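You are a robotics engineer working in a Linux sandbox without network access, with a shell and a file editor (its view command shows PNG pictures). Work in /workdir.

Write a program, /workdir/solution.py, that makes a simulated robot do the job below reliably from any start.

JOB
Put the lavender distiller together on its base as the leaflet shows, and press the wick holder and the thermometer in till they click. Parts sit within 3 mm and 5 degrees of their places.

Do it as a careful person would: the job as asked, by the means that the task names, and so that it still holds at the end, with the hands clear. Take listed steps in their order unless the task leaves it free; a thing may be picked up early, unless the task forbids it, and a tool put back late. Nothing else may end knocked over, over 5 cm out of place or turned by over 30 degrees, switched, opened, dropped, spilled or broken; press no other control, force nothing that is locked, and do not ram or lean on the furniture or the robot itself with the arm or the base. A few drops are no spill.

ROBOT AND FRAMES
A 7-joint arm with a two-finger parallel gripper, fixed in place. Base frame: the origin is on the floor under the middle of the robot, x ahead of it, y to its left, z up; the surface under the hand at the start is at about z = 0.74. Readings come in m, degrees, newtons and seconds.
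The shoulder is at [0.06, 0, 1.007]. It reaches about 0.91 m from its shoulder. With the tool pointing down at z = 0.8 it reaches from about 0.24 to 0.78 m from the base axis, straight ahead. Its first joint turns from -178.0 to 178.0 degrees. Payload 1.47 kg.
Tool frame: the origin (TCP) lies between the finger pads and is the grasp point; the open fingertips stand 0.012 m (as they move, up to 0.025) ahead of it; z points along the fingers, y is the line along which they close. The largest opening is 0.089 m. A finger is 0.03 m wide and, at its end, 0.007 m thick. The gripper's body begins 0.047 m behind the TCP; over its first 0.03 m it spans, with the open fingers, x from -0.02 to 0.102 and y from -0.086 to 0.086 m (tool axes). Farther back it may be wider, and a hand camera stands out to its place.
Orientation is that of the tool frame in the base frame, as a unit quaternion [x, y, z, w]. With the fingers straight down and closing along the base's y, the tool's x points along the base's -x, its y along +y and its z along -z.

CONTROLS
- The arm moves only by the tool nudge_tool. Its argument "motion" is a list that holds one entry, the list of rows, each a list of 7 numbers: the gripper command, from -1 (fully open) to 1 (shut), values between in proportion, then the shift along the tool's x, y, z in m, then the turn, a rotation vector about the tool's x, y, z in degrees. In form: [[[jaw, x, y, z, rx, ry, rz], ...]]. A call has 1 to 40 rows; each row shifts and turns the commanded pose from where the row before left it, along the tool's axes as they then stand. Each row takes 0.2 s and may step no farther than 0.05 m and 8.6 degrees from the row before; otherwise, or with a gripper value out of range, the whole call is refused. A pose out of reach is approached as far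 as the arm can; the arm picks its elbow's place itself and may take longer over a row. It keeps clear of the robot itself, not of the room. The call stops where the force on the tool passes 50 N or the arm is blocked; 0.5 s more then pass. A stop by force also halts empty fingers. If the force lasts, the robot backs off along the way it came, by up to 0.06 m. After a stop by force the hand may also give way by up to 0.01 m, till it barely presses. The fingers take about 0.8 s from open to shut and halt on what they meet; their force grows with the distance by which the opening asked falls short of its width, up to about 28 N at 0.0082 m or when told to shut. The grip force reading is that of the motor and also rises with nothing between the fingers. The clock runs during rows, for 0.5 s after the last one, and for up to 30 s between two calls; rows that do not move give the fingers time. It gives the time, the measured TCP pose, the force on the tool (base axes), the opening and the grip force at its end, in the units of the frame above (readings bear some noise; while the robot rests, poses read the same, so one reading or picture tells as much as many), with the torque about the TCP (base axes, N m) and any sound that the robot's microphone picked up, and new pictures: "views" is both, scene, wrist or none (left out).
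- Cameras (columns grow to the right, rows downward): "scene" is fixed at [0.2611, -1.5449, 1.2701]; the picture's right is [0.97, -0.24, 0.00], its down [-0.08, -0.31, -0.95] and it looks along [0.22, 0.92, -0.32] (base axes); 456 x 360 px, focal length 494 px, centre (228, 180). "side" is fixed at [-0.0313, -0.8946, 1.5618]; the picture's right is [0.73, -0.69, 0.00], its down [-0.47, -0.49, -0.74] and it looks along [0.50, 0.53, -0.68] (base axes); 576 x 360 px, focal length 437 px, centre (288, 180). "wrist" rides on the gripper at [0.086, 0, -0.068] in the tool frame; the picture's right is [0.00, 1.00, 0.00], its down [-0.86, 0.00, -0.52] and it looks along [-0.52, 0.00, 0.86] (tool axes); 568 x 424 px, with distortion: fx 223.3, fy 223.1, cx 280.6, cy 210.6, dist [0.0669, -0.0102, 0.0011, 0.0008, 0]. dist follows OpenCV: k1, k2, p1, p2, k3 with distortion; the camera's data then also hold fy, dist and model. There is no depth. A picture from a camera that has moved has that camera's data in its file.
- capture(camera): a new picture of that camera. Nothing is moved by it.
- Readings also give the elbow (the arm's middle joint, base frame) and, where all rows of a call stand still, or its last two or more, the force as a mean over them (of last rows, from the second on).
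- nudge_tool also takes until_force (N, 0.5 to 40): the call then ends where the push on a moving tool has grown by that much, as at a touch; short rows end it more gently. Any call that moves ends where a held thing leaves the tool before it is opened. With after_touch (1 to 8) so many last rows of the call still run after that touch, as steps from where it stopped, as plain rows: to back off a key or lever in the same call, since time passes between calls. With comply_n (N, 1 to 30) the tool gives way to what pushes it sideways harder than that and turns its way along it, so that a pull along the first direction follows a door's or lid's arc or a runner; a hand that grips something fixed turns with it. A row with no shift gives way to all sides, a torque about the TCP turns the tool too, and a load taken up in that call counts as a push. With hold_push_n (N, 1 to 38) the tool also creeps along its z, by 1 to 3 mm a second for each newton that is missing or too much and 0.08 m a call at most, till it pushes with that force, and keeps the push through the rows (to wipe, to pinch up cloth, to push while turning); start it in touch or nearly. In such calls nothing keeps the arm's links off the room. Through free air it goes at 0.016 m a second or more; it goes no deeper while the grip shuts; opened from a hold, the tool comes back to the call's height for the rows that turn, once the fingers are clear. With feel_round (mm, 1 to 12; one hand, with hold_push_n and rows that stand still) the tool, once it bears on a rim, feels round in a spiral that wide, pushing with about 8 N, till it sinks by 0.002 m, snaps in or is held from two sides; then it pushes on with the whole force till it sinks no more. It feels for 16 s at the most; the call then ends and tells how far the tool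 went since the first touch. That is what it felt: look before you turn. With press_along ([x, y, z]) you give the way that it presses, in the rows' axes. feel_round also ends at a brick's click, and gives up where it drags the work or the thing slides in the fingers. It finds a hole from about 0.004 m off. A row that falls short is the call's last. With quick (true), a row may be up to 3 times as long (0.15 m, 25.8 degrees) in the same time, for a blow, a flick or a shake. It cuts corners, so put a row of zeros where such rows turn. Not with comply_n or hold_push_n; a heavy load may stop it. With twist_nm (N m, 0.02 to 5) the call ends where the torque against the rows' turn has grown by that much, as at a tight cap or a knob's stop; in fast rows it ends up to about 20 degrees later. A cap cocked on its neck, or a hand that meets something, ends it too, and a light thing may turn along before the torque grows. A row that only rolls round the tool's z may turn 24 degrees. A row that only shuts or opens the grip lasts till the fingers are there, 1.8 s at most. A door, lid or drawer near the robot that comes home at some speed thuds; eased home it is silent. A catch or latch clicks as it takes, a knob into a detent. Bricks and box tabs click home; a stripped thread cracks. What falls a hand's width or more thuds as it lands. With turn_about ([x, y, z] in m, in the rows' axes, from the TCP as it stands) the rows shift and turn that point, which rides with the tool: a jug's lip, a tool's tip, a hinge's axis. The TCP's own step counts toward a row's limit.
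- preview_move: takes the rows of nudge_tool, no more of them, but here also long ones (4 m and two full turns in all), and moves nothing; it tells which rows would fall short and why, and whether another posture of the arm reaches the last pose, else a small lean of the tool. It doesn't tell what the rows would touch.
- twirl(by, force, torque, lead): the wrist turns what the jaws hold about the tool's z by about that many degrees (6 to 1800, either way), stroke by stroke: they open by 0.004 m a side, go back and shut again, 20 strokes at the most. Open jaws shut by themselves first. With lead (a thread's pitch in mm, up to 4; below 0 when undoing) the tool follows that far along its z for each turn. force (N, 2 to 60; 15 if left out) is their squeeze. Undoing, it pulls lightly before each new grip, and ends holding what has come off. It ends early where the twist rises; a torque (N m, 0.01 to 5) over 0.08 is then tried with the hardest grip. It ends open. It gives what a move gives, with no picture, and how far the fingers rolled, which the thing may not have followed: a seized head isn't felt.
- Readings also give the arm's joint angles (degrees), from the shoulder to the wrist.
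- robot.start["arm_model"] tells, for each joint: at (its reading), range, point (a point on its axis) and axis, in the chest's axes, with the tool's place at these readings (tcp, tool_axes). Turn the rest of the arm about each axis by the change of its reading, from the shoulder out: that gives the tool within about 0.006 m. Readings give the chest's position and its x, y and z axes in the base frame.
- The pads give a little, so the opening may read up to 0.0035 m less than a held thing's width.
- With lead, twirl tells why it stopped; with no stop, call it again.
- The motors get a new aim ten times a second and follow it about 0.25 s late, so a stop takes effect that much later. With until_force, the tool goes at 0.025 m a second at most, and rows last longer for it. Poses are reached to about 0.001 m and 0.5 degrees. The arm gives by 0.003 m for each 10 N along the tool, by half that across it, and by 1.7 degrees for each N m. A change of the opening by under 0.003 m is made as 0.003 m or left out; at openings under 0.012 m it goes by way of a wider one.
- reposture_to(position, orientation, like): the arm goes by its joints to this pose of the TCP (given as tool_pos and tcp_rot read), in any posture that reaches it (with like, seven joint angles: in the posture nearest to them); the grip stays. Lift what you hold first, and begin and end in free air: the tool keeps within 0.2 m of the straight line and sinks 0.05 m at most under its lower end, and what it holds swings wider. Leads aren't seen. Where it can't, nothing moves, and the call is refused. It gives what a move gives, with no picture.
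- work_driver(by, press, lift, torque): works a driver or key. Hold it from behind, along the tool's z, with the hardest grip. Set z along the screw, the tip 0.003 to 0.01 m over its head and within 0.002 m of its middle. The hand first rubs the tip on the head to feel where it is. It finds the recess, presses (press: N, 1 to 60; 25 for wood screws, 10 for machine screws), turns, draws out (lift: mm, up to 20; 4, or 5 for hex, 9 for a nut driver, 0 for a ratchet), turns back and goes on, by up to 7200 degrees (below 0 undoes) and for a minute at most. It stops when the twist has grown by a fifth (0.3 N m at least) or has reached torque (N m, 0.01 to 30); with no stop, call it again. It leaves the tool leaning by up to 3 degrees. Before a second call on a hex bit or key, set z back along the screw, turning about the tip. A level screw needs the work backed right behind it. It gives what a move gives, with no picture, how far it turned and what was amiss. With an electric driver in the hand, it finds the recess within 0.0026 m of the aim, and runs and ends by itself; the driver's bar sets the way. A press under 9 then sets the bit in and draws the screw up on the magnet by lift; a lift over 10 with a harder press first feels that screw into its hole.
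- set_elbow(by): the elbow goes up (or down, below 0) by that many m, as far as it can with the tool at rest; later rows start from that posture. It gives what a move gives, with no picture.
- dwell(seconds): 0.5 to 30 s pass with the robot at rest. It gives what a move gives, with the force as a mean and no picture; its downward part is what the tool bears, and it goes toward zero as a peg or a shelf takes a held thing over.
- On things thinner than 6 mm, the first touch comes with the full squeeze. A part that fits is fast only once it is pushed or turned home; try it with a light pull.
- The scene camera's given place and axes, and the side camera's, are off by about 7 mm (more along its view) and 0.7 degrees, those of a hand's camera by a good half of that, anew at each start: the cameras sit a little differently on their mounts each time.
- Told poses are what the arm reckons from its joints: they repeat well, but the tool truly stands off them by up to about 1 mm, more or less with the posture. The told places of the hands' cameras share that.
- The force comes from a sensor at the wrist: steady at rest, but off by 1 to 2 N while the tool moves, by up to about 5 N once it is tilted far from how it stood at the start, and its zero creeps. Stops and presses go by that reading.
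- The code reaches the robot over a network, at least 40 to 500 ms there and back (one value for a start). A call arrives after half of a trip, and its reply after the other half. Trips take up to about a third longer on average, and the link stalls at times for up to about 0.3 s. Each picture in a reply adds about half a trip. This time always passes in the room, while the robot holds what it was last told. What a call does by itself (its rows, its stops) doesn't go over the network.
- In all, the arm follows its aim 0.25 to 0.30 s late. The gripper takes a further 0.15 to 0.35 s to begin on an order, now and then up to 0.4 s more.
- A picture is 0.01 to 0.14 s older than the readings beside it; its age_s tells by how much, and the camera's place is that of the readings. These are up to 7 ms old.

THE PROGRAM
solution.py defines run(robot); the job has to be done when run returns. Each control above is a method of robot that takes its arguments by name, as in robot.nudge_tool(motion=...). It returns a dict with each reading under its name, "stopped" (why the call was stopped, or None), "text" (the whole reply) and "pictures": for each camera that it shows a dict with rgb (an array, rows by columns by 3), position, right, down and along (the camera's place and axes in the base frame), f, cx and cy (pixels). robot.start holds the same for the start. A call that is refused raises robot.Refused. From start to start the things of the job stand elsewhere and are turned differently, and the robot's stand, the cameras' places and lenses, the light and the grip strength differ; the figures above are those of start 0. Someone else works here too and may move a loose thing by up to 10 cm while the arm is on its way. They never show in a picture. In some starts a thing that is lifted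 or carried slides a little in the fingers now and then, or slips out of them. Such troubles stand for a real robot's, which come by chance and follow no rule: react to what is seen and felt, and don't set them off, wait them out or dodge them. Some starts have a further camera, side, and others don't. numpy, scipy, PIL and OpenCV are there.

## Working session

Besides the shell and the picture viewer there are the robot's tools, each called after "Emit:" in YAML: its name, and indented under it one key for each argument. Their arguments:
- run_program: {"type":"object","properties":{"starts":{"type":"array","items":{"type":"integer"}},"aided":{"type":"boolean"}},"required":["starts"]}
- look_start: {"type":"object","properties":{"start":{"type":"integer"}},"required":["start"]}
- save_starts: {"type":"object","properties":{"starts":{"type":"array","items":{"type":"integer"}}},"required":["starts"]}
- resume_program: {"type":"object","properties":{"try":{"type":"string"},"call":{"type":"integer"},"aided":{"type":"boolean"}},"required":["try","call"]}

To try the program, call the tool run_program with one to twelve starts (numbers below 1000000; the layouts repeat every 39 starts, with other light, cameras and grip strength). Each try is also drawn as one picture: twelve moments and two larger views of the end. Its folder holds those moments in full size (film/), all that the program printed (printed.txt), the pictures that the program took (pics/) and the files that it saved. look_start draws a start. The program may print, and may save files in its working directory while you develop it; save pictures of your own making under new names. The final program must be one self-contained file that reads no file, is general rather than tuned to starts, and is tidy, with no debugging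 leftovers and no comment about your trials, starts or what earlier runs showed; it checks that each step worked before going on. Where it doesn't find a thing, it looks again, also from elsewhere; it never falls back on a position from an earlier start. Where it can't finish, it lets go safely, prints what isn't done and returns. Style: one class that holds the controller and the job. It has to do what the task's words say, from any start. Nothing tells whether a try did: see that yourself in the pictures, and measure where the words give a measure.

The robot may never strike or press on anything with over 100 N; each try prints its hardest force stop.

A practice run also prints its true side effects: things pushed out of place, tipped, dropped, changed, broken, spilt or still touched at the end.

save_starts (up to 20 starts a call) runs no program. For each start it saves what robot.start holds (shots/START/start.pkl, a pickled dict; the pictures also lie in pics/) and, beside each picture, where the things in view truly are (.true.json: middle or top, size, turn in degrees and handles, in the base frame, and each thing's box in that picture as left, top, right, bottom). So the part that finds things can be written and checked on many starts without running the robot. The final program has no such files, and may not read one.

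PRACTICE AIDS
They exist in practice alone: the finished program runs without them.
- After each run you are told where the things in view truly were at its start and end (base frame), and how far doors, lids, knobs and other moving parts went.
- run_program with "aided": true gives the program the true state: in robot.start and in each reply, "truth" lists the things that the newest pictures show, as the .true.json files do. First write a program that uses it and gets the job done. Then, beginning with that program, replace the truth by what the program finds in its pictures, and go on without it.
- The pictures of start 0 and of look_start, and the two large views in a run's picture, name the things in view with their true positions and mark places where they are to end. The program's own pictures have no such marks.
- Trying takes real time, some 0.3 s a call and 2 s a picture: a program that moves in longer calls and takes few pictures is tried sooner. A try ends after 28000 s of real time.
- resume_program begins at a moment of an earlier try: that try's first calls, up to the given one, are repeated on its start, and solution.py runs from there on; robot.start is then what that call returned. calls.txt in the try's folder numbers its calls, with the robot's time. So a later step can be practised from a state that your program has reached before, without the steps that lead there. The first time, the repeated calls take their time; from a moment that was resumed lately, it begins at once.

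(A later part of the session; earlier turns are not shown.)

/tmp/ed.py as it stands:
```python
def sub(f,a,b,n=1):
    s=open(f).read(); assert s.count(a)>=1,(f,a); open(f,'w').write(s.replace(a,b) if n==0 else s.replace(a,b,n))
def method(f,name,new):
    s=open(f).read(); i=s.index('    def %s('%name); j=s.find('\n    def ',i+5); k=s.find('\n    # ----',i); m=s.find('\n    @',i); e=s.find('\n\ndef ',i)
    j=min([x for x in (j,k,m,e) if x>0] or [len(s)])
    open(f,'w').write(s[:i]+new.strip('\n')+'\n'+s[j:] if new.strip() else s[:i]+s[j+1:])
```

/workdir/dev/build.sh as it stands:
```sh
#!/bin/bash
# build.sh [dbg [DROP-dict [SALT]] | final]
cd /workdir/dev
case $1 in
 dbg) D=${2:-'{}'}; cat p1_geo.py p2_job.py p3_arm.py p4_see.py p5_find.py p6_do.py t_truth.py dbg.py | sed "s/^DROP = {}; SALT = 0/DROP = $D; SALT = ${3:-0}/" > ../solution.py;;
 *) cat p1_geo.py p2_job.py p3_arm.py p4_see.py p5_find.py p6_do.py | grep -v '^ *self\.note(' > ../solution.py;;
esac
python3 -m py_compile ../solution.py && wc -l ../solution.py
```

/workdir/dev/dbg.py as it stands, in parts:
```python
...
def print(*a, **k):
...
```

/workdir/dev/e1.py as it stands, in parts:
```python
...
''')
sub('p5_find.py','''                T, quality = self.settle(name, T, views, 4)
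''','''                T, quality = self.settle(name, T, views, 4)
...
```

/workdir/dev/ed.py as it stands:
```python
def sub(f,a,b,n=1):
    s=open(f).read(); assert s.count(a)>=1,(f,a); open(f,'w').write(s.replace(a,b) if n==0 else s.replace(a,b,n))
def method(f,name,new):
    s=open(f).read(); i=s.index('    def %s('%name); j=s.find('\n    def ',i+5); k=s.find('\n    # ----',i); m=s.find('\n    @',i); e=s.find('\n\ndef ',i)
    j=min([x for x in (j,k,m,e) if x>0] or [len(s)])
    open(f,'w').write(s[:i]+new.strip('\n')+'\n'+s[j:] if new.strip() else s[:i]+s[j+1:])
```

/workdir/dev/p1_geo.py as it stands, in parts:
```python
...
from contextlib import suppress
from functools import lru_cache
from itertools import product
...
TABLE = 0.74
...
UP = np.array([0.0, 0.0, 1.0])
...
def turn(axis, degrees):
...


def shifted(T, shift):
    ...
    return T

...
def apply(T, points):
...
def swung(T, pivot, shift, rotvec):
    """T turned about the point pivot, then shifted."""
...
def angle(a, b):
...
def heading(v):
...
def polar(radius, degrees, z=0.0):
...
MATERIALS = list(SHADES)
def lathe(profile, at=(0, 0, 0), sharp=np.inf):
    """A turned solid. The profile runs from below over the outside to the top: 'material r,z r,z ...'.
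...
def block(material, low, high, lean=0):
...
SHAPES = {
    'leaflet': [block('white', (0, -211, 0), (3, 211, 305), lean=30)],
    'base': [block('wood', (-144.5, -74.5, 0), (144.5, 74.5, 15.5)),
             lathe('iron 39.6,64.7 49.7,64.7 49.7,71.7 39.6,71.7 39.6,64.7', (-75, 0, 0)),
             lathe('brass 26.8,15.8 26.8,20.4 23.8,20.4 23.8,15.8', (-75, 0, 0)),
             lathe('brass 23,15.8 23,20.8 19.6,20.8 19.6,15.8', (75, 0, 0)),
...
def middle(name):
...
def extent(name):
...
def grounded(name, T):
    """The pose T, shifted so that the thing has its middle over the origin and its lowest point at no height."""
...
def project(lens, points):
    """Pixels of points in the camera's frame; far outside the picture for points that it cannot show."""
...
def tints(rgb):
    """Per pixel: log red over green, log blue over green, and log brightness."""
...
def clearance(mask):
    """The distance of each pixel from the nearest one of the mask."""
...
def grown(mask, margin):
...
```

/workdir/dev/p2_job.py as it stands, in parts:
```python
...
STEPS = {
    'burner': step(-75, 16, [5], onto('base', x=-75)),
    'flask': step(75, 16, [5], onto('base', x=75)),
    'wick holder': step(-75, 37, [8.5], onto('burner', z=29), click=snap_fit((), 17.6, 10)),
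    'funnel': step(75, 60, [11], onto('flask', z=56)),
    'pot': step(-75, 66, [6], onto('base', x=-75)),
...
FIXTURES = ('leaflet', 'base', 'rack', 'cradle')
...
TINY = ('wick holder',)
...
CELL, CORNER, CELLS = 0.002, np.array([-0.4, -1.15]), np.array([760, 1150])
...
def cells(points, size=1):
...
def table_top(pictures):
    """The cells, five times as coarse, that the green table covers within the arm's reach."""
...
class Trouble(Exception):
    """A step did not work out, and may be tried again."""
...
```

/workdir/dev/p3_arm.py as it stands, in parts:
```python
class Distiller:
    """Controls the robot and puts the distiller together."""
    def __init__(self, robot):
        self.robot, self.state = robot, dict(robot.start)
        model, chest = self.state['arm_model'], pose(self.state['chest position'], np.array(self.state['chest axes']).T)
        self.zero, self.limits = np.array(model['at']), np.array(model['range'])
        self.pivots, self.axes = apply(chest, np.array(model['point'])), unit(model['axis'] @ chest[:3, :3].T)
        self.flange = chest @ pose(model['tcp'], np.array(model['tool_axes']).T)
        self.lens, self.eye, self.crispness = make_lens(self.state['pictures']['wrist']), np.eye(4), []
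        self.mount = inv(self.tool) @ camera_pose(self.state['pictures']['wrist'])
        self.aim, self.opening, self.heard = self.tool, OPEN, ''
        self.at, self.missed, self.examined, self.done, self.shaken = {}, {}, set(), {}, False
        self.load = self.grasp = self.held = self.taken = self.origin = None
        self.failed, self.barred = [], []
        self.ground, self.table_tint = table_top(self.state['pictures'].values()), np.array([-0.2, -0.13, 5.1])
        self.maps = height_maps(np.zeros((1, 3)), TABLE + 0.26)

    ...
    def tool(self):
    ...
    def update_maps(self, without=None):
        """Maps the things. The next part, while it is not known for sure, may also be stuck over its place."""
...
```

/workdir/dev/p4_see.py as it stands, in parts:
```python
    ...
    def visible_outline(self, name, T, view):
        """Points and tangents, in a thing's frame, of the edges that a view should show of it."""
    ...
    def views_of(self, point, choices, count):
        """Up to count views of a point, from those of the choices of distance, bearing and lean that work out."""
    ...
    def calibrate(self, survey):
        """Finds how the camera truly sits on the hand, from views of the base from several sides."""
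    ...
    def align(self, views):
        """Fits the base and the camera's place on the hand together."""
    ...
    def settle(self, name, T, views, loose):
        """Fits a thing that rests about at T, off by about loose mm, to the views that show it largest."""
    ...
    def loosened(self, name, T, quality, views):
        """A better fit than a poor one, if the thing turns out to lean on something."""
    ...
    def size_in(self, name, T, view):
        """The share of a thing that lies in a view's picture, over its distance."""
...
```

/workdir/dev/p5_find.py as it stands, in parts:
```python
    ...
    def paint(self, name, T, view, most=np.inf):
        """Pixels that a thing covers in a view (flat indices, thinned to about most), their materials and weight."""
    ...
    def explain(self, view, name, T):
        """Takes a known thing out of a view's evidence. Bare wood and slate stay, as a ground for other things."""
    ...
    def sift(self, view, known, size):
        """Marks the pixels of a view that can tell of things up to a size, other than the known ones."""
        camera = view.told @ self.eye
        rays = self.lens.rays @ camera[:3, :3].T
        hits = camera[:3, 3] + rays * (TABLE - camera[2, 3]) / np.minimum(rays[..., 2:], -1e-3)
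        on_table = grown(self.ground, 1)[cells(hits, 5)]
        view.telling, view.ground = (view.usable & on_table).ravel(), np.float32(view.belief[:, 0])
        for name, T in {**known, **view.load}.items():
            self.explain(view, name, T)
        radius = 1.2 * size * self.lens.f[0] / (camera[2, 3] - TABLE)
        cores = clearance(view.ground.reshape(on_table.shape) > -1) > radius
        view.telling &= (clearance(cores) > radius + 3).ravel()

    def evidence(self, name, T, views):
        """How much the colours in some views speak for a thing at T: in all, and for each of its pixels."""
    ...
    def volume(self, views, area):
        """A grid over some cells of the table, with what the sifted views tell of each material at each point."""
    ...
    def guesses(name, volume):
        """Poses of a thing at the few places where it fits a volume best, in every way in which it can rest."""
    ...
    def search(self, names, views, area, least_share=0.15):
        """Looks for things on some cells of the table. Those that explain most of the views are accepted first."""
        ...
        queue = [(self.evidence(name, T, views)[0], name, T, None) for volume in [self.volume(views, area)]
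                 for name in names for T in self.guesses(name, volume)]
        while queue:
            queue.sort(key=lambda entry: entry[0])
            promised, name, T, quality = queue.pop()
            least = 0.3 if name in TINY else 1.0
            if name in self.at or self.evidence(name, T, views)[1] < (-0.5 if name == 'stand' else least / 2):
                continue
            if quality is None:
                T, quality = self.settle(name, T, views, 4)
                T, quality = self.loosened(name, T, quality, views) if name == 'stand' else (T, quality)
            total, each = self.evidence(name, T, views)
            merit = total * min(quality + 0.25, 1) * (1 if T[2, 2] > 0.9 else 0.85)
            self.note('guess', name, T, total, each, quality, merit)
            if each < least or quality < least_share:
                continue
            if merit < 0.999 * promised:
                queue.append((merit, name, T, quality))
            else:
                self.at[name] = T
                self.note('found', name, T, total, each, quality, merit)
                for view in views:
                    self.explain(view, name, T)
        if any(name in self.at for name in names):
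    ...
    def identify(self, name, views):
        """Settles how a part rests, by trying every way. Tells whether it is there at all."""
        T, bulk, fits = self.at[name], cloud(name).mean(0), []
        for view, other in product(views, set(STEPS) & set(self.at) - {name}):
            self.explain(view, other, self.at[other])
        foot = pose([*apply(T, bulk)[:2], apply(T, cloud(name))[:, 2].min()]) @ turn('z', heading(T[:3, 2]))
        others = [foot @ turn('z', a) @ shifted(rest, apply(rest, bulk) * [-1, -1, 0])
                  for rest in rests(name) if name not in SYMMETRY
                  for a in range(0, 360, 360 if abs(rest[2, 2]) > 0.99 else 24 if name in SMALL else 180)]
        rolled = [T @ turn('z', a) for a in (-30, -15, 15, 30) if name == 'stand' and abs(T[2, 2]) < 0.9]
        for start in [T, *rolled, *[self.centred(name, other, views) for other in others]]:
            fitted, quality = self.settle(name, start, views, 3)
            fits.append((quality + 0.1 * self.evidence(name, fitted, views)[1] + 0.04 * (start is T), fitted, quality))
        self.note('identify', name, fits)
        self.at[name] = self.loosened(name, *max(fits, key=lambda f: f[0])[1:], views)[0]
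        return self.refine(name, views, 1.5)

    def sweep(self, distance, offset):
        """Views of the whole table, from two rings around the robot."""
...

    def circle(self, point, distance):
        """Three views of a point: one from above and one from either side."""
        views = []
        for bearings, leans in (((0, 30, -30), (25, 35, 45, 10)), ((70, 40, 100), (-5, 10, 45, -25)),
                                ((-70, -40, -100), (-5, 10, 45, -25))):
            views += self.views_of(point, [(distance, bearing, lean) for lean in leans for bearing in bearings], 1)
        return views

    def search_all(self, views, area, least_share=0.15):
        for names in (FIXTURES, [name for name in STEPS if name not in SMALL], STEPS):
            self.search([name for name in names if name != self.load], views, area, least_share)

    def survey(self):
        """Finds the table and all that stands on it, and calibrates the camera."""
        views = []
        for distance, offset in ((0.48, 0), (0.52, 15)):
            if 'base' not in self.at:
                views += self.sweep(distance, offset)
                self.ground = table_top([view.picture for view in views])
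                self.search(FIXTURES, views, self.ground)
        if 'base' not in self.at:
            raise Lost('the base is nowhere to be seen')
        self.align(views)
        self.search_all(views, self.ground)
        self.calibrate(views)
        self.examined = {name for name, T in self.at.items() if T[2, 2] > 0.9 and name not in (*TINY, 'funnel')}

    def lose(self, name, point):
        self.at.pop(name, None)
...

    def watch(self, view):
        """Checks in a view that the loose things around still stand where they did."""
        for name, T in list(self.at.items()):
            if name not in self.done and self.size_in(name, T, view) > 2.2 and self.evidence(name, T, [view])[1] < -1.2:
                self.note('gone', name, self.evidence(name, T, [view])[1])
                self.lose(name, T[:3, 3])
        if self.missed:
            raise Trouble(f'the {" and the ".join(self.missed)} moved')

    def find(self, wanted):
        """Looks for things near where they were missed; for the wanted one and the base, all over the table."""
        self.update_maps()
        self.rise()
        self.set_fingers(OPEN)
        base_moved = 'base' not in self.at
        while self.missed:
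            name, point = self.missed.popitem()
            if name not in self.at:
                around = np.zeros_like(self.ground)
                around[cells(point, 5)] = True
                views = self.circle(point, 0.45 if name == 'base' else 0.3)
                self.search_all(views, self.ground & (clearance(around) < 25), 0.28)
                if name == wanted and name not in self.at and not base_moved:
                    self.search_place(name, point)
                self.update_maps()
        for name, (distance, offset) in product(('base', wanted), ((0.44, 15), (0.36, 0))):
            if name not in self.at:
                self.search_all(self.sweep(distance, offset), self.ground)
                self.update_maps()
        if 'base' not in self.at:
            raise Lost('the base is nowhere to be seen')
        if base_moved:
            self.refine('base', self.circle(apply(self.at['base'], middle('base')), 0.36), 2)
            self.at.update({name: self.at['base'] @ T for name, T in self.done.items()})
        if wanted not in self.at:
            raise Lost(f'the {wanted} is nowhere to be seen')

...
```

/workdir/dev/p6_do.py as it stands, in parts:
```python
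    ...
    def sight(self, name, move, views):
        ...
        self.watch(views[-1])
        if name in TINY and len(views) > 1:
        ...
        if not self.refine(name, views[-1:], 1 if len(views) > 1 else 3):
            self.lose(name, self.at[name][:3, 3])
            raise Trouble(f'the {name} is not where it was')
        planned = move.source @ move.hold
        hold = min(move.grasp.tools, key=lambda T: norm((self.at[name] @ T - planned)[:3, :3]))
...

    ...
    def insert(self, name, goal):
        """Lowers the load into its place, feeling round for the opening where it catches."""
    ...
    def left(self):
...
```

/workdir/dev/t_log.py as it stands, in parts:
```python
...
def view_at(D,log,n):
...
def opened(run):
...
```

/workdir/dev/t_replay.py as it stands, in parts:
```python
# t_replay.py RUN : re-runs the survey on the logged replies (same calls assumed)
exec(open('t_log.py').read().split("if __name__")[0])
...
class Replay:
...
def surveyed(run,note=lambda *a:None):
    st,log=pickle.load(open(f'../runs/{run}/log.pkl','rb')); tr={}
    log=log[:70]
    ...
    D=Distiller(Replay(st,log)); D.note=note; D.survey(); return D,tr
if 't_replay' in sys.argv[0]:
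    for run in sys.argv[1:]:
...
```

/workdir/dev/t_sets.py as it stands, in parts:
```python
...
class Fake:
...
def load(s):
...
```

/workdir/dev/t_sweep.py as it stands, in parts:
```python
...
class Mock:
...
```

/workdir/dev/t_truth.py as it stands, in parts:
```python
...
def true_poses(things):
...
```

View /tmp/o.png

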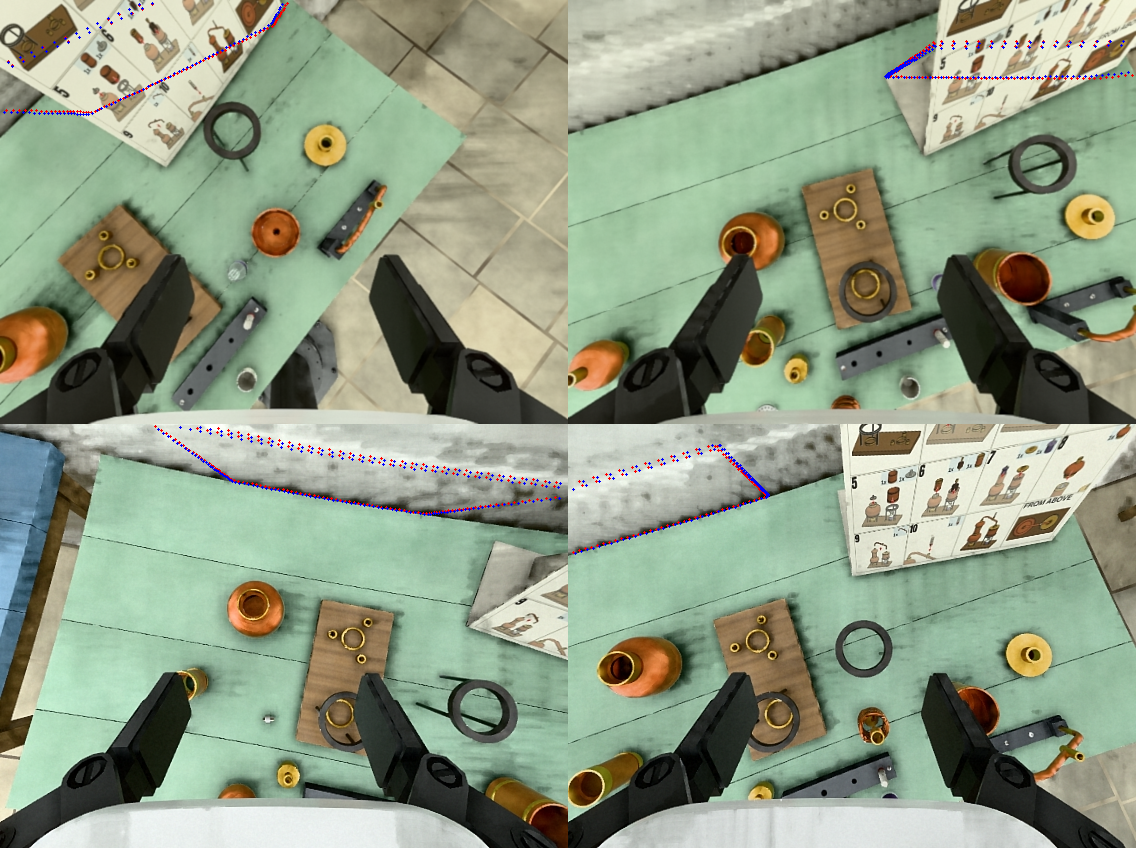

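```bash
cd /workdir/dev; export OMP_NUM_THREADS=1; python3 - <<'E'
exec(open('ed.py').read())
sub('p5_find.py',"on_table = grown(self.ground, 1)[cells(hits, 5)]","on_table = grown(self.ground, int(size < 0.04))[cells(hits, 5)]")
sub('p1_geo.py',"[block('white', (0, -211, 0), (3, 211, 305), lean=30)]","[block('white', (0, -211, 0), (3, 211, 305), lean=30), block('white', (3, -211, 0), (130, 211, 2))]")
method('p5_find.py','centred','''
    def centred(self, name, T, views, strides):
        """Moves a pose over the table, stride by stride, to where the colours speak most for it."""
        for stride in strides:
            moved = [shifted(T, polar(stride, a)) for a in range(0, 360, 60)]
            moved += [swung(T, T[:3, 3], 0, side * UP * stride / extent(name)) for side in (-1, 1) if name in FIXTURES]
            T = max([T, *moved], key=lambda other: self.evidence(name, other, views)[0])
        return T
''')
sub('p5_find.py',"self.centred(name, other, views) for","self.centred(name, other, views, (0.006, 0.003)) for")
sub('p5_find.py',"""            if quality is None:
""","""            if quality is None:
                T = self.centred(name, T, views, np.geomspace(0.05, 0.004, 16)) if name == 'leaflet' else T
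""")
E
cat > t_x2.py <<'E'
exec(open('t_replay.py').read().split("if 't_replay'")[0])
ims=[]
for run in sys.argv[2:]:
    st,log=pickle.load(open(f'../runs/{run}/log.pkl','rb'))
    D=Distiller(Replay(st,log[:70])); D.note=lambda *a:None; q=[]
    def note(what,nm,*a):
        if what in('found','guess') and nm=='leaflet': q.append('%s %s %d: %d e %.1f q %.2f'%(what,a[0][:2,3]*1e3,heading(a[0][:3,0]),*a[1:4]))
    views=D.sweep(.48,0); D.ground=table_top([v.picture for v in views]); D.note=note; t=time.process_time(); D.search(FIXTURES,views,D.ground)
    print(run,'%.0fs'%(time.process_time()-t),[n for n in FIXTURES if n not in D.at],q[-1],len(q),flush=True)
    if 'leaflet' not in D.at: continue
    T=D.at['leaflet']; v=max(views,key=lambda v:D.size_in('leaflet',T,v))
    im=v.picture['rgb'][...,::-1].copy()
    for nm in FIXTURES:
        p,_=D.visible_outline(nm,D.at[nm],v)
        for u in project(D.lens,apply(inv(v.told@D.eye)@D.at[nm],p)): cv2.circle(im,tuple(u.astype(int)),1,(0,0,255),-1)
    im=cv2.resize(im[:330],(341,198),interpolation=cv2.INTER_AREA); cv2.putText(im,run[9:],(4,190),0,.6,(255,0,0),2); ims.append(im)
ims+=[ims[0]*0]*(-len(ims)%4)
cv2.imwrite(sys.argv[1],np.vstack([np.hstack(ims[i:i+4]) for i in range(0,len(ims),4)]))
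E
(python3 t_x2.py /tmp/o.png 023_start{26,28,30,31,32,33,34,36,37} 022_start{20,21,23} > /tmp/a.txt 2>&1 & python3 t_x2.py /tmp/o1.png 022_start{25,27,28,29,40} 020_start{4,8,16,17,18} > /tmp/b.txt 2>&1; wait); cat /tmp/a.txt /tmp/b.txt
```

```text
023_start26 8s [] found [916.8 153.9] 47: 141241 e 2.8 q 0.73 2
023_start28 9s [] found [ 693.6 -596.6] -4: 116927 e 2.8 q 0.72 5
023_start30 9s [] found [ 730.  -471.8] -9: 72792 e 2.6 q 0.58 5
023_start31 9s [] found [ 741.6 -220. ] -8: 146034 e 2.8 q 0.80 2
023_start32 6s [] found [ 725.5 -607. ] 5: 103432 e 2.8 q 0.73 2
023_start33 9s [] found [ 704.5 -434.2] 1: 129974 e 2.6 q 0.56 3
023_start34 8s [] found [ 741.1 -536.4] 8: 76761 e 2.7 q 0.65 4
023_start36 7s [] found [757.5 326.5] 46: 62414 e 2.7 q 0.78 2
023_start37 8s [] found [821.  280.9] 51: 112452 e 2.7 q 0.69 2
022_start20 6s [] found [ 751.5 -471.5] 6: 89929 e 2.9 q 0.68 2
022_start21 13s [] found [887.7 206.5] 36: 136212 e 2.8 q 0.60 8
022_start23 13s [] found [ 669.2 -445. ] -1: 99228 e 2.8 q 0.61 6
022_start25 10s [] found [ 761.2 -307.9] -7: 133011 e 2.8 q 0.77 4
022_start27 8s [] found [833.2 292.8] 54: 110469 e 2.8 q 0.77 2
022_start28 9s [] found [ 693.7 -596.6] -4: 120281 e 2.8 q 0.71 5
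022_start29 8s [] found [771.7 306.9] 24: 52379 e 2.6 q 0.83 4
022_start40 8s [] found [825.7 331.1] 47: 82462 e 2.7 q 0.67 2
020_start4 9s [] found [785.9 304.3] 38: 60725 e 2.4 q 0.60 4
020_start8 10s [] found [834.9 277.7] 53: 191664 e 2.9 q 0.79 3
020_start16 6s [] found [ 728.1 -493.5] 8: 86325 e 2.7 q 0.73 2
Traceback (most recent call last):
  File "/workdir/dev/t_x2.py", line 8, in <module>
    views=D.sweep(.48,0); D.ground=table_top([v.picture for v in views]); D.note=note; t=time.process_time(); D.search(FIXTURES,views,D.ground)
  File "<string>", line 666, in sweep
  File "<string>", line 415, in views_of
  File "<string>", line 315, in look
  File "<string>", line 89, in call
  File "<string>", line 9, in f
AssertionError: (20, 'reposture_to', 'capture')
```

View /tmp/o.png

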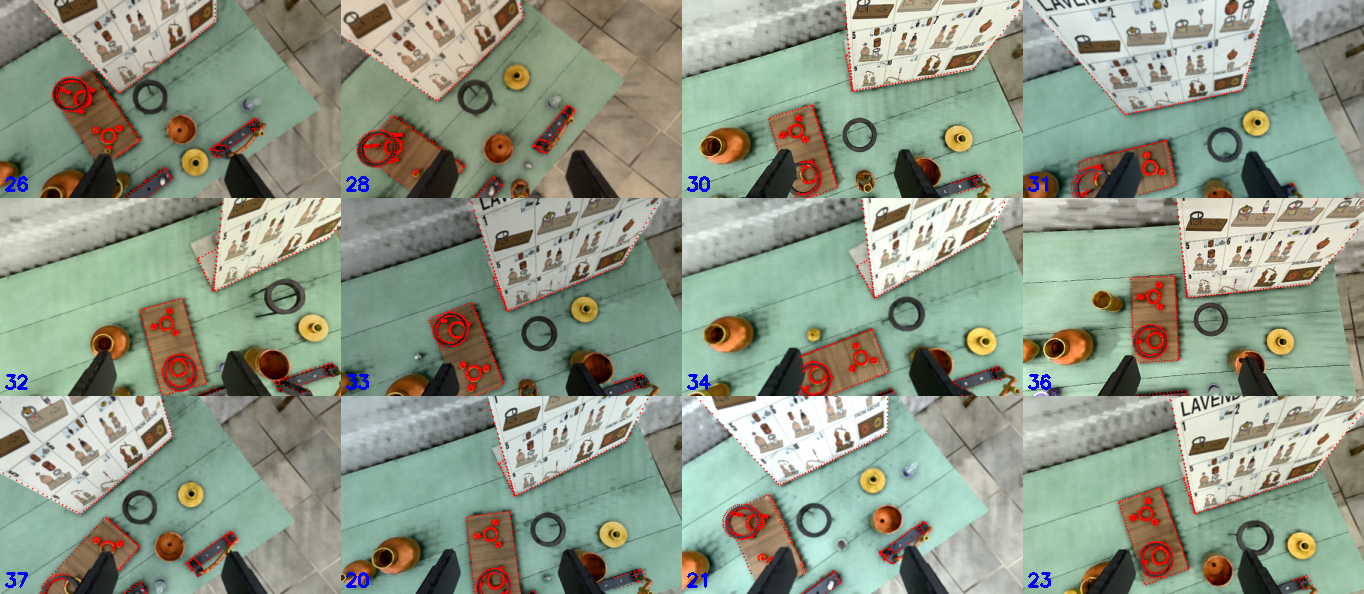

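```bash
cd /workdir/dev; export OMP_NUM_THREADS=1; python3 - <<'E'
exec(open('ed.py').read())
sub('p1_geo.py',"(130, 211, 2)","(165, 211, 2)")
sub('p5_find.py','''    def circle(self, point, distance):''','''    def skirt(self):
        """Close views along the table's edge, from outside if possible. From within, the floor hides small things."""
        views, chosen, inside = [], [], clearance(~self.ground)
        rim = (np.argwhere((inside > 0) & (inside < 1.5)) + 0.5) * 5 * CELL + CORNER
        for point in sorted(np.insert(rim, 2, TABLE, axis=1), key=heading):
            if norm(point[:2]) < 0.85 and all(norm(point - other) > 0.16 for other in chosen):
                chosen.append(point)
                outward = heading(point - self.pivots[0])
                bearings = sorted(range(-120, 121, 30), key=lambda b: inside[cells(point + polar(0.09, outward + b), 5)])
                views += self.views_of(point, product([0.24], bearings, (0, -15, 15, 30)), 1)
        return views

    def circle(self, point, distance):''')
sub('p5_find.py','''        for name, (distance, offset) in product(('base', wanted), ((0.44, 15), (0.36, 0))):
            if name not in self.at:
                self.search_all(self.sweep(distance, offset), self.ground)
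''','''        for name, tour in product(('base', wanted), (partial(self.sweep, 0.44, 15), self.skirt, partial(self.sweep, 0.36, 0))):
            if name not in self.at:
                self.search_all(tour(), self.ground)
''')
sub('p1_geo.py','import lru_cache','import lru_cache, partial')
E
cat > t_x3.py <<'E'
exec(open('t_log.py').read().split("if __name__")[0])
# RUN n,n,n ... : identify the wick from a start near the truth
name='wick holder'; run=sys.argv[1]; D,log=opened(run); notes,eye,ground=pickle.load(open(f'../runs/{run}/notes.pkl','rb')); D.eye=eye; D.ground=ground
for a in sys.argv[2:]:
    ns=list(map(int,a.split(','))); D.at=dict([n for n in notes if n[0]<=ns[0]][-1][4]); tr={}
    for l in log[:ns[-1]]: tr.update(true_poses(l[2].get('truth') or []))
    tr=tr[name]; views=[view_at(D,log,n) for n in ns]
    def note(what,nm,*a):
        if what=='identify':
            f=sorted(a[0],key=lambda f:-f[0]); o=[g for g in f if angle(g[1][:3,2],f[0][1][:3,2])>20][:2]
            print(ns,*['%.2f tilt %d hd %d %s;'%(g[0],angle(g[1][:3,2],UP),heading(g[1][:3,2]),(apply(g[1],middle(name))-apply(tr,middle(name)))*1e3) for g in f[:1]+o])
    D.note=note; T=turn('z',40)@turn('y',63); T=shifted(grounded(name,T),[*apply(tr,middle(name))[:2]+.002,TABLE]); D.at[name]=T
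    D.identify(name,views)
E
python3 t_x3.py 023_start31 94,96,99 102,104,107 111,113 118,120 125,127 139,141,144 148,150
```

```text
[94, 96, 99] 0.68 tilt 90 hd -126 [ 2.1  0.1 -0. ]; 0.67 tilt 64 hd 63 [2.  1.3 0.3]; 0.65 tilt 62 hd 49 [2.9 1.4 0.4];
[102, 104, 107] 0.74 tilt 89 hd -124 [ 2.2  0.3 -0.3]; 0.65 tilt 63 hd 51 [2.5 1.2 0.2]; 0.61 tilt 63 hd 64 [2.1 0.8 0.2];
[111, 113] 0.60 tilt 89 hd -128 [ 1.5  1.6 -0.1]; 0.47 tilt 135 hd 64 [2.5 2.6 1.4]; 0.47 tilt 136 hd -129 [1.7 1.6 1.7];
[118, 120] 0.58 tilt 62 hd 44 [2.8 1.6 0.4]; 0.52 tilt 137 hd -11 [1.3 3.8 1.6]; 0.52 tilt 90 hd -123 [ 4.3  4.2 -0.2];
[125, 127] 0.64 tilt 90 hd -127 [ 1.8  1.5 -0.2]; 0.57 tilt 89 hd 70 [ 1.4  1.8 -0.1]; 0.57 tilt 61 hd 59 [0.5 0.3 0.4];
[139, 141, 144] 0.78 tilt 90 hd -125 [ 2.5  0.3 -0.1]; 0.61 tilt 62 hd 47 [3.1 1.9 0. ]; 0.60 tilt 89 hd 56 [-0.3 -1.2 -0.4];
[148, 150] 0.65 tilt 90 hd -126 [ 1.9  1.6 -0.1]; 0.54 tilt 61 hd 67 [1.  0.4 0.5]; 0.53 tilt 64 hd 42 [1.8 1.8 0.7];
```

```bash
cd /workdir/runs; grep -h "found wick holder" */notes.txt | awk '{print $NF}' | sort -n | uniq -c | tr '\n' ';'; echo; grep -h "identify wick holder" 02*/notes.txt | awk '{gsub(";",""); d=$5-$10; if(d<0.06) print}' | wc -l;  grep -h "identify wick holder" 02*/notes.txt | wc -l; cd ../dev; export OMP_NUM_THREADS=1; cat > t_x4.py <<'E'
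exec(open('t_log.py').read().split("if __name__")[0])
# tints of the wick's tip vs its steel
name='wick holder'; import re
tip_=lathe('white 0,17.7 2.9,17.7 2.9,23 0,23'); SHAPES[name]=[lathe('steel 0,0 4.7,0 4.7,8.3 9,8.3 9,17.6 2.9,17.6 white 2.9,23 0,23')]
for run in sys.argv[1:]:
    D,log=opened(run); notes,eye,ground=pickle.load(open(f'../runs/{run}/notes.pkl','rb')); D.eye=eye
    out=[]
    for n,what,nm,a,at in [x for x in notes if x[1]=='load' and x[2]==name][:4]:
        v=view_at(D,log,n); T=v.tool@a[1]; px,st,_=D.paint(name,T,v); t=(tints(v.picture['rgb'])-D.table_tint).reshape(-1,3)
        m=np.zeros(v.usable.shape,np.uint8); m.flat[px[st==MATERIALS.index('white')]]=1; m=cv2.erode(m,np.ones((3,3)))>0
        if m.sum()>8: out.append('%s|%s'%(np.round(np.median(t[m.ravel()],0).astype(float)*100).astype(int),np.round(np.median(t[px[st==MATERIALS.index('steel')]],0).astype(float)*100).astype(int)))
    print(run,*out)
E
python3 t_x4.py 023_start{26,28,30,33,34,36,37} 022_start{20,23,25,27,29}
```

```text
      1 0;      1 4;      2 58;      1 86;      1 87;     10 89;      1 90;      1 92;      1 140;
10
144
023_start26 [ 21  -1 -45]|[  8   1 -80] [ 20  -2 -46]|[ 10  -2 -65] [16 11 18]|[-1 -1 -1] [ 20  -3 -54]|[ 10  -4 -62]
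023_start28 [  22  -17 -127]|[ 18   3 -40] [  23  -10 -117]|[  4   0 -70] [  26  -19 -126]|[ 15   2 -75] [  25   -5 -121]|[ 16   7 -65]
023_start30 [ 19  -5 -76]|[ 17   5 -32] [  34  -37 -167]|[  9 -11 -81] [  22  -24 -141]|[ 11   2 -77] [  22  -24 -134]|[ 18   0 -85]
023_start33 [  14  -12 -119]|[ 16   7 -30] [  22  -14 -129]|[ -1  -5 -74]
023_start34 [  18  -18 -115]|[  9  -3 -77] [ 18 -10 -95]|[  5  -1 -69] [ 15  -4 -82]|[ 15   8 -29] [ 17  -1 -56]|[ 14   9 -49]
023_start36 [20  2 -9]|[ 10  -1 -52] [ 20   0 -25]|[ 16  -2 -65] [ 21  -2 -54]|[ 16   7 -28] [ 24 -14 -99]|[ 17  -8 -61]
023_start37 [ 17  -1 -73]|[ 16  11 -28] [ 21  -2 -62]|[  9   9 -55]
022_start20 [ 21   1 -16]|[ 15  -4 -75] [  20  -13 -113]|[ 10  -1 -71] [ 16  -4 -94]|[ 14  11 -35] [ 19   0 -89]|[ -3  12 -64]
022_start23
022_start25 [  13   -3 -131]|[ 14  10 -41] [  14   -5 -129]|[ 14  10 -40]
022_start27 [ 20  -8 -85]|[ 13  -3 -74] [ 20  -2 -61]|[  9   1 -70] [  15  -12 -123]|[ 15  11 -31] [  18   -5 -121]|[  2   0 -69]
022_start29 [  10   -1 -104]|[ 12  10 -30] [  18    3 -104]|[  2   0 -76] [  19    1 -109]|[  8   7 -92] [  17   -7 -169]|[ 16   9 -84]
```

```bash
cd /workdir/dev; export OMP_NUM_THREADS=1; python3 - <<'E'
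exec(open('ed.py').read())
sub('p5_find.py',"""            fits.append((quality + 0.1 * self.evidence(name, fitted, views)[1] + 0.04 * (start is T), fitted, quality))
""","""            likely = (start is T) + (name in TINY and abs(fitted[2, 2]) < 0.2)
            fits.append((quality + 0.1 * self.evidence(name, fitted, views)[1] + 0.04 * likely, fitted, quality))
""")
sub('p5_find.py',"""            if each < least or quality < least_share:
""","""            doubts = sum(norm((T - other)[:2, 3]) < 0.02 for other in self.doubted[name])
            if each < least or quality < least_share + 0.15 * (doubts > 1):
""")
sub('p5_find.py',"""    def watch(self, view):""","""    def doubt(self, name, reason):
        \"\"\"Drops a sighting that may be false. One at the same spot has to be clearer from then on.\"\"\"
        self.doubted[name].append(self.at[name])
        self.lose(name, self.at[name][:3, 3])
        raise Trouble(f'the {name} {reason}')

    def watch(self, view):""")
sub('p6_do.py',"""            self.lose(name, self.at[name][:3, 3])
            raise Trouble(f'the {name} is not where it seemed to be')
""","""            self.doubt(name, 'is not where it seemed to be')
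""")
sub('p6_do.py',"""            self.lose(name, self.at[name][:3, 3])
            raise Trouble(f'the {name} cannot be taken as it seems to lie')
""","""            self.doubt(name, 'cannot be taken as it seems to lie')
""")
sub('p3_arm.py',"self.failed, self.barred = [], []","self.failed, self.barred, self.doubted = [], [], {name: [] for name in SHAPES}")
sub('p5_find.py',"least_share + 0.15 * (doubts > 1)","(0.45 if doubts > 1 else least_share)")
E
./build.sh dbg; python3 t_replay.py 023_start{32,30,31}
```

```text
1952 ../solution.py
023_start32 cpu 31 MB 324 missing ['wick holder'] [('burner', [1.0, 1.0, -130.0]), ('worm', [229.0, 378.0, -31.0])]Traceback (most recent call last):
  File "/workdir/dev/t_replay.py", line 21, in <module>
    t=time.process_time(); D,tr=surveyed(run)
                                ~~~~~~~~^^^^^
  File "/workdir/dev/t_replay.py", line 18, in surveyed
    D=Distiller(Replay(st,log)); D.note=note; D.survey(); return D,tr
                                              ~~~~~~~~^^
  File "<string>", line 707, in survey
  File "<string>", line 423, in calibrate
  File "<string>", line 415, in views_of
  File "<string>", line 315, in look
  File "<string>", line 89, in call
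  File "/workdir/dev/t_replay.py", line 9, in f
    l=s.log[s.n]; s.n+=1; assert l[0]==name,(s.n,l[0],name)
                                 ^^^^^^^^^^
AssertionError: (26, 'reposture_to', 'capture')
```

```bash
cd /workdir/dev; export OMP_NUM_THREADS=1; cat > t_survey.py <<'E'
# offline: survey search on logged sweeps; prints wrong / missing / weakest finds
exec(open('t_replay.py').read().split("if 't_replay'")[0])
for run in sys.argv[1:]:
    st,log=pickle.load(open(f'../runs/{run}/log.pkl','rb')); tr={}
    for l in log[:26]:
        if not isinstance(l[2],str): tr.update(true_poses(l[2].get('truth') or []))
    ns=[n for n in range(1,30) if not isinstance(log[n-1][2],str) and log[n-1][0]=='capture' and log[n-1][2]['pictures']['wrist']['position'][2]>1.12]
    r=Fake(); r.start=st; D=Distiller(r); D.note=lambda *a:None
    views=[view_at(D,log,n) for n in ns]; del log
    D.ground=table_top([v.picture for v in views]); D.search(FIXTURES,views,D.ground); D.align(views); out=[]
    def note(what,nm,*a):
        if what=='found' and nm in tr:
            T=a[0]; c=t=0
            for v in views:
                if D.size_in(nm,T,v)>0:
                    px,_,w=D.paint(nm,T,v,1000); c+=w*len(px); t+=w*v.telling[px].sum()
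            e=norm(apply(T,middle(nm))-apply(tr[nm],middle(nm)))
            out.append((t/c,'%s%s share %.2f e %.1f q %.2f'%('WRONG(%d) '%(e*1e3) if e>.012 else '',nm,t/c,a[2],a[3]),a[3]))
    D.note=note; D.search_all(views,D.ground)
    print(run[2:],len(views),'MISSING'*any(n not in D.at for n in STEPS),[n for n in STEPS if n not in D.at],'; '.join(o[1] for o in out if o[0]<.45 or 'WRONG' in o[1] or o[2]<.35),flush=True)
E
(python3 t_survey.py 023_start{26,28,30,31,32,33,34,36,37} 022_start{20,21} > /tmp/a.txt 2>&1 & python3 t_survey.py 022_start{23,25,27,28,29,40} 020_start{4,8,16,17,18} > /tmp/b.txt 2>&1; wait); cat /tmp/a.txt /tmp/b.txt
```

```text
3_start26 8  [] 
3_start28 9  [] 
3_start30 10  [] 
3_start31 9  [] WRONG(489) worm share 1.00 e 2.1 q 0.24; helmet share 0.11 e 2.7 q 0.62
3_start32 10 MISSING ['wick holder'] WRONG(442) worm share 1.00 e 2.2 q 0.21; helmet share 0.15 e 2.6 q 0.79
3_start33 9  [] 
3_start34 10  [] WRONG(225) worm share 0.97 e 2.7 q 0.30; helmet share 0.17 e 2.8 q 0.82
3_start36 8  [] 
3_start37 9  [] WRONG(595) wick holder share 0.47 e 2.6 q 0.24
2_start20 9  [] WRONG(547) worm share 0.89 e 2.6 q 0.22; helmet share 0.09 e 2.6 q 0.74
2_start21 9  [] 
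2_start23 10  [] 
2_start25 10  [] 
2_start27 9  [] 
2_start28 9  [] 
2_start29 9  [] 
2_start40 9  [] 
0_start4 9  [] 
0_start8 9  [] 
0_start16 9  [] 
0_start17 8  [] 
0_start18 9  [] 
```

```bash
cd /workdir/dev; export OMP_NUM_THREADS=1; python3 - <<'E'
exec(open('ed.py').read())
method('p5_find.py','search','''
    def search(self, names, views, area, least_share=0.3):
        """Looks for things on some cells of the table, in rounds.

        Those that explain most of the views are accepted first, and a poor match only where no good one is left.
        """
        names, found = [name for name in names if name not in self.at], False
        if not (names and views and area.any()):
            return
        for view in views:
            self.sift(view, self.at, max(map(extent, names)))
        queue = [(self.evidence(name, T, views)[0], name, T, None) for volume in [self.volume(views, area)]
                 for name in names for T in self.guesses(name, volume)]
        while queue:
            queue.sort(key=lambda entry: entry[0])
            promised, name, T, quality = queue.pop()
            least = 0.3 if name in TINY else 1.0
            if name in self.at or self.evidence(name, T, views)[1] < (-0.5 if name == 'stand' else least / 2):
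                continue
            if quality is None:
                T = self.centred(name, T, views, np.geomspace(0.05, 0.004, 16)) if name == 'leaflet' else T
                T, quality = self.settle(name, T, views, 4)
                T, quality = self.loosened(name, T, quality, views) if name == 'stand' else (T, quality)
            total, each = self.evidence(name, T, views)
            merit = total * (min(quality + 0.25, 1) if quality > 0.4 else quality / 100) * (1 if T[2, 2] > 0.9 else 0.85)
            doubts = sum(norm((T - other)[:2, 3]) < 0.02 for other in self.doubted[name])
            self.note('guess', name, T, total, each, quality, merit)
            if each < least or quality < max(least_share, 0.4 * found, 0.45 * (doubts > 1)):
                continue
            if merit < 0.999 * promised:
                queue.append((merit, name, T, quality))
            else:
                self.at[name], found = T, True
                self.note('found', name, T, total, each, quality, merit)
                for view in views:
                    self.explain(view, name, T)
        if found:
            self.search(names, views, area, least_share)
''')
sub('p5_find.py',"def search_all(self, views, area, least_share=0.15):","def search_all(self, views, area, least_share=0.3):")
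sub('p5_find.py',"self.search(FIXTURES, views, self.ground)","self.search(FIXTURES, views, self.ground, 0.15)")
sub('p5_find.py',"""        self.calibrate(views)
""","""        self.calibrate(views)
        if not all(name in self.at for name in STEPS):
            self.search_all(views + self.skirt(), self.ground, 0.2)
""")
sub('p5_find.py',"self.search_all(tour(), self.ground)","self.search_all(tour(), self.ground, 0.3 if tour == self.skirt else 0.2)")
sub('p5_find.py',"self.search_all(tour(), self.ground, 0.3 if tour == self.skirt else 0.2)","self.search_all(tour(), self.ground, 0.2)")
E
sed -i 's/D.search(FIXTURES,views,D.ground);/t0=time.process_time(); D.search(FIXTURES,views,D.ground,.15);/; s/print(run\[2:\],len(views),/print(run[2:],len(views),"%.0fs"%(time.process_time()-t0),/' t_survey.py
(python3 t_survey.py 023_start{26,28,30,31,32,33,34,36,37} 022_start{20,21} > /tmp/a.txt 2>&1 & python3 t_survey.py 022_start{23,25,27,28,29,40} 020_start{4,8,16,17,18} > /tmp/b.txt 2>&1; wait); cat /tmp/a.txt /tmp/b.txt
```

```text
3_start26 8 28s  [] 
3_start28 9 26s  [] 
3_start30 10 27s  [] 
3_start31 9 32s MISSING ['worm'] wick holder share 0.45 e 1.2 q 0.46
3_start32 10 27s MISSING ['wick holder'] 
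3_start33 9 30s  [] 
3_start34 10 31s  [] worm share 0.44 e 2.5 q 0.57
3_start36 8 30s  [] 
3_start37 9 30s  [] wick holder share 0.39 e 1.0 q 0.54
2_start20 9 31s  [] 
2_start21 9 34s  [] 
2_start23 10 31s  [] 
2_start25 10 33s  [] 
2_start27 9 31s  [] 
2_start28 9 29s  [] 
2_start29 9 31s  [] 
2_start40 9 34s  [] 
0_start4 9 34s  [] 
0_start8 9 35s  [] 
0_start16 9 22s  [] 
0_start17 8 28s  [] 
0_start18 9 29s  [] 
```

```bash
cd /workdir/dev; export OMP_NUM_THREADS=1; ./build.sh dbg; cat > t_x.py <<'E'
exec(open('t_sweep.py').read().split("for s in [int")[0])
for run in sys.argv[1:]:
    notes,eye,ground=pickle.load(open(f'../runs/{run}/notes.pkl','rb')); s=int(run.split('start')[1])%39
    d=pickle.load(open(f'../shots/{s}/start.pkl','rb')); m=Mock(d); D=Distiller(m); D.look=lambda: (D.tool@D.mount)[:3,3].round(2).tolist()
    D.ground=ground; D.at=notes[0][4]; D.update_maps(); t=time.time(); v=D.skirt(); print(run,len(v),m.n,'%.0fs'%(time.time()-t),v)
E
python3 t_x.py 023_start32 023_start37; rm -rf ../runs/01[0-8]_*/pics ../runs/0[01][0-9]_*/film
```

```text
1957 ../solution.py
023_start32 11 17 0s [[0.27, -0.78, 0.99], [0.17, -0.63, 0.96], [0.17, -0.47, 0.96], [0.17, -0.33, 0.96], [0.18, -0.19, 0.96], [0.26, -0.02, 0.98], [0.26, 0.27, 0.96], [0.68, 0.45, 0.99], [0.63, 0.48, 0.96], [0.47, 0.49, 0.96], [0.23, 0.42, 0.96]]
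023_start37 10 15 0s [[0.75, -0.26, 0.99], [0.57, -0.24, 0.96], [0.46, -0.13, 0.96], [0.37, -0.02, 0.96], [0.3, 0.08, 0.96], [0.09, 0.33, 0.96], [-0.03, 0.45, 0.96], [0.06, 0.82, 0.99], [-0.02, 0.75, 0.98], [-0.14, 0.55, 0.96]]
```

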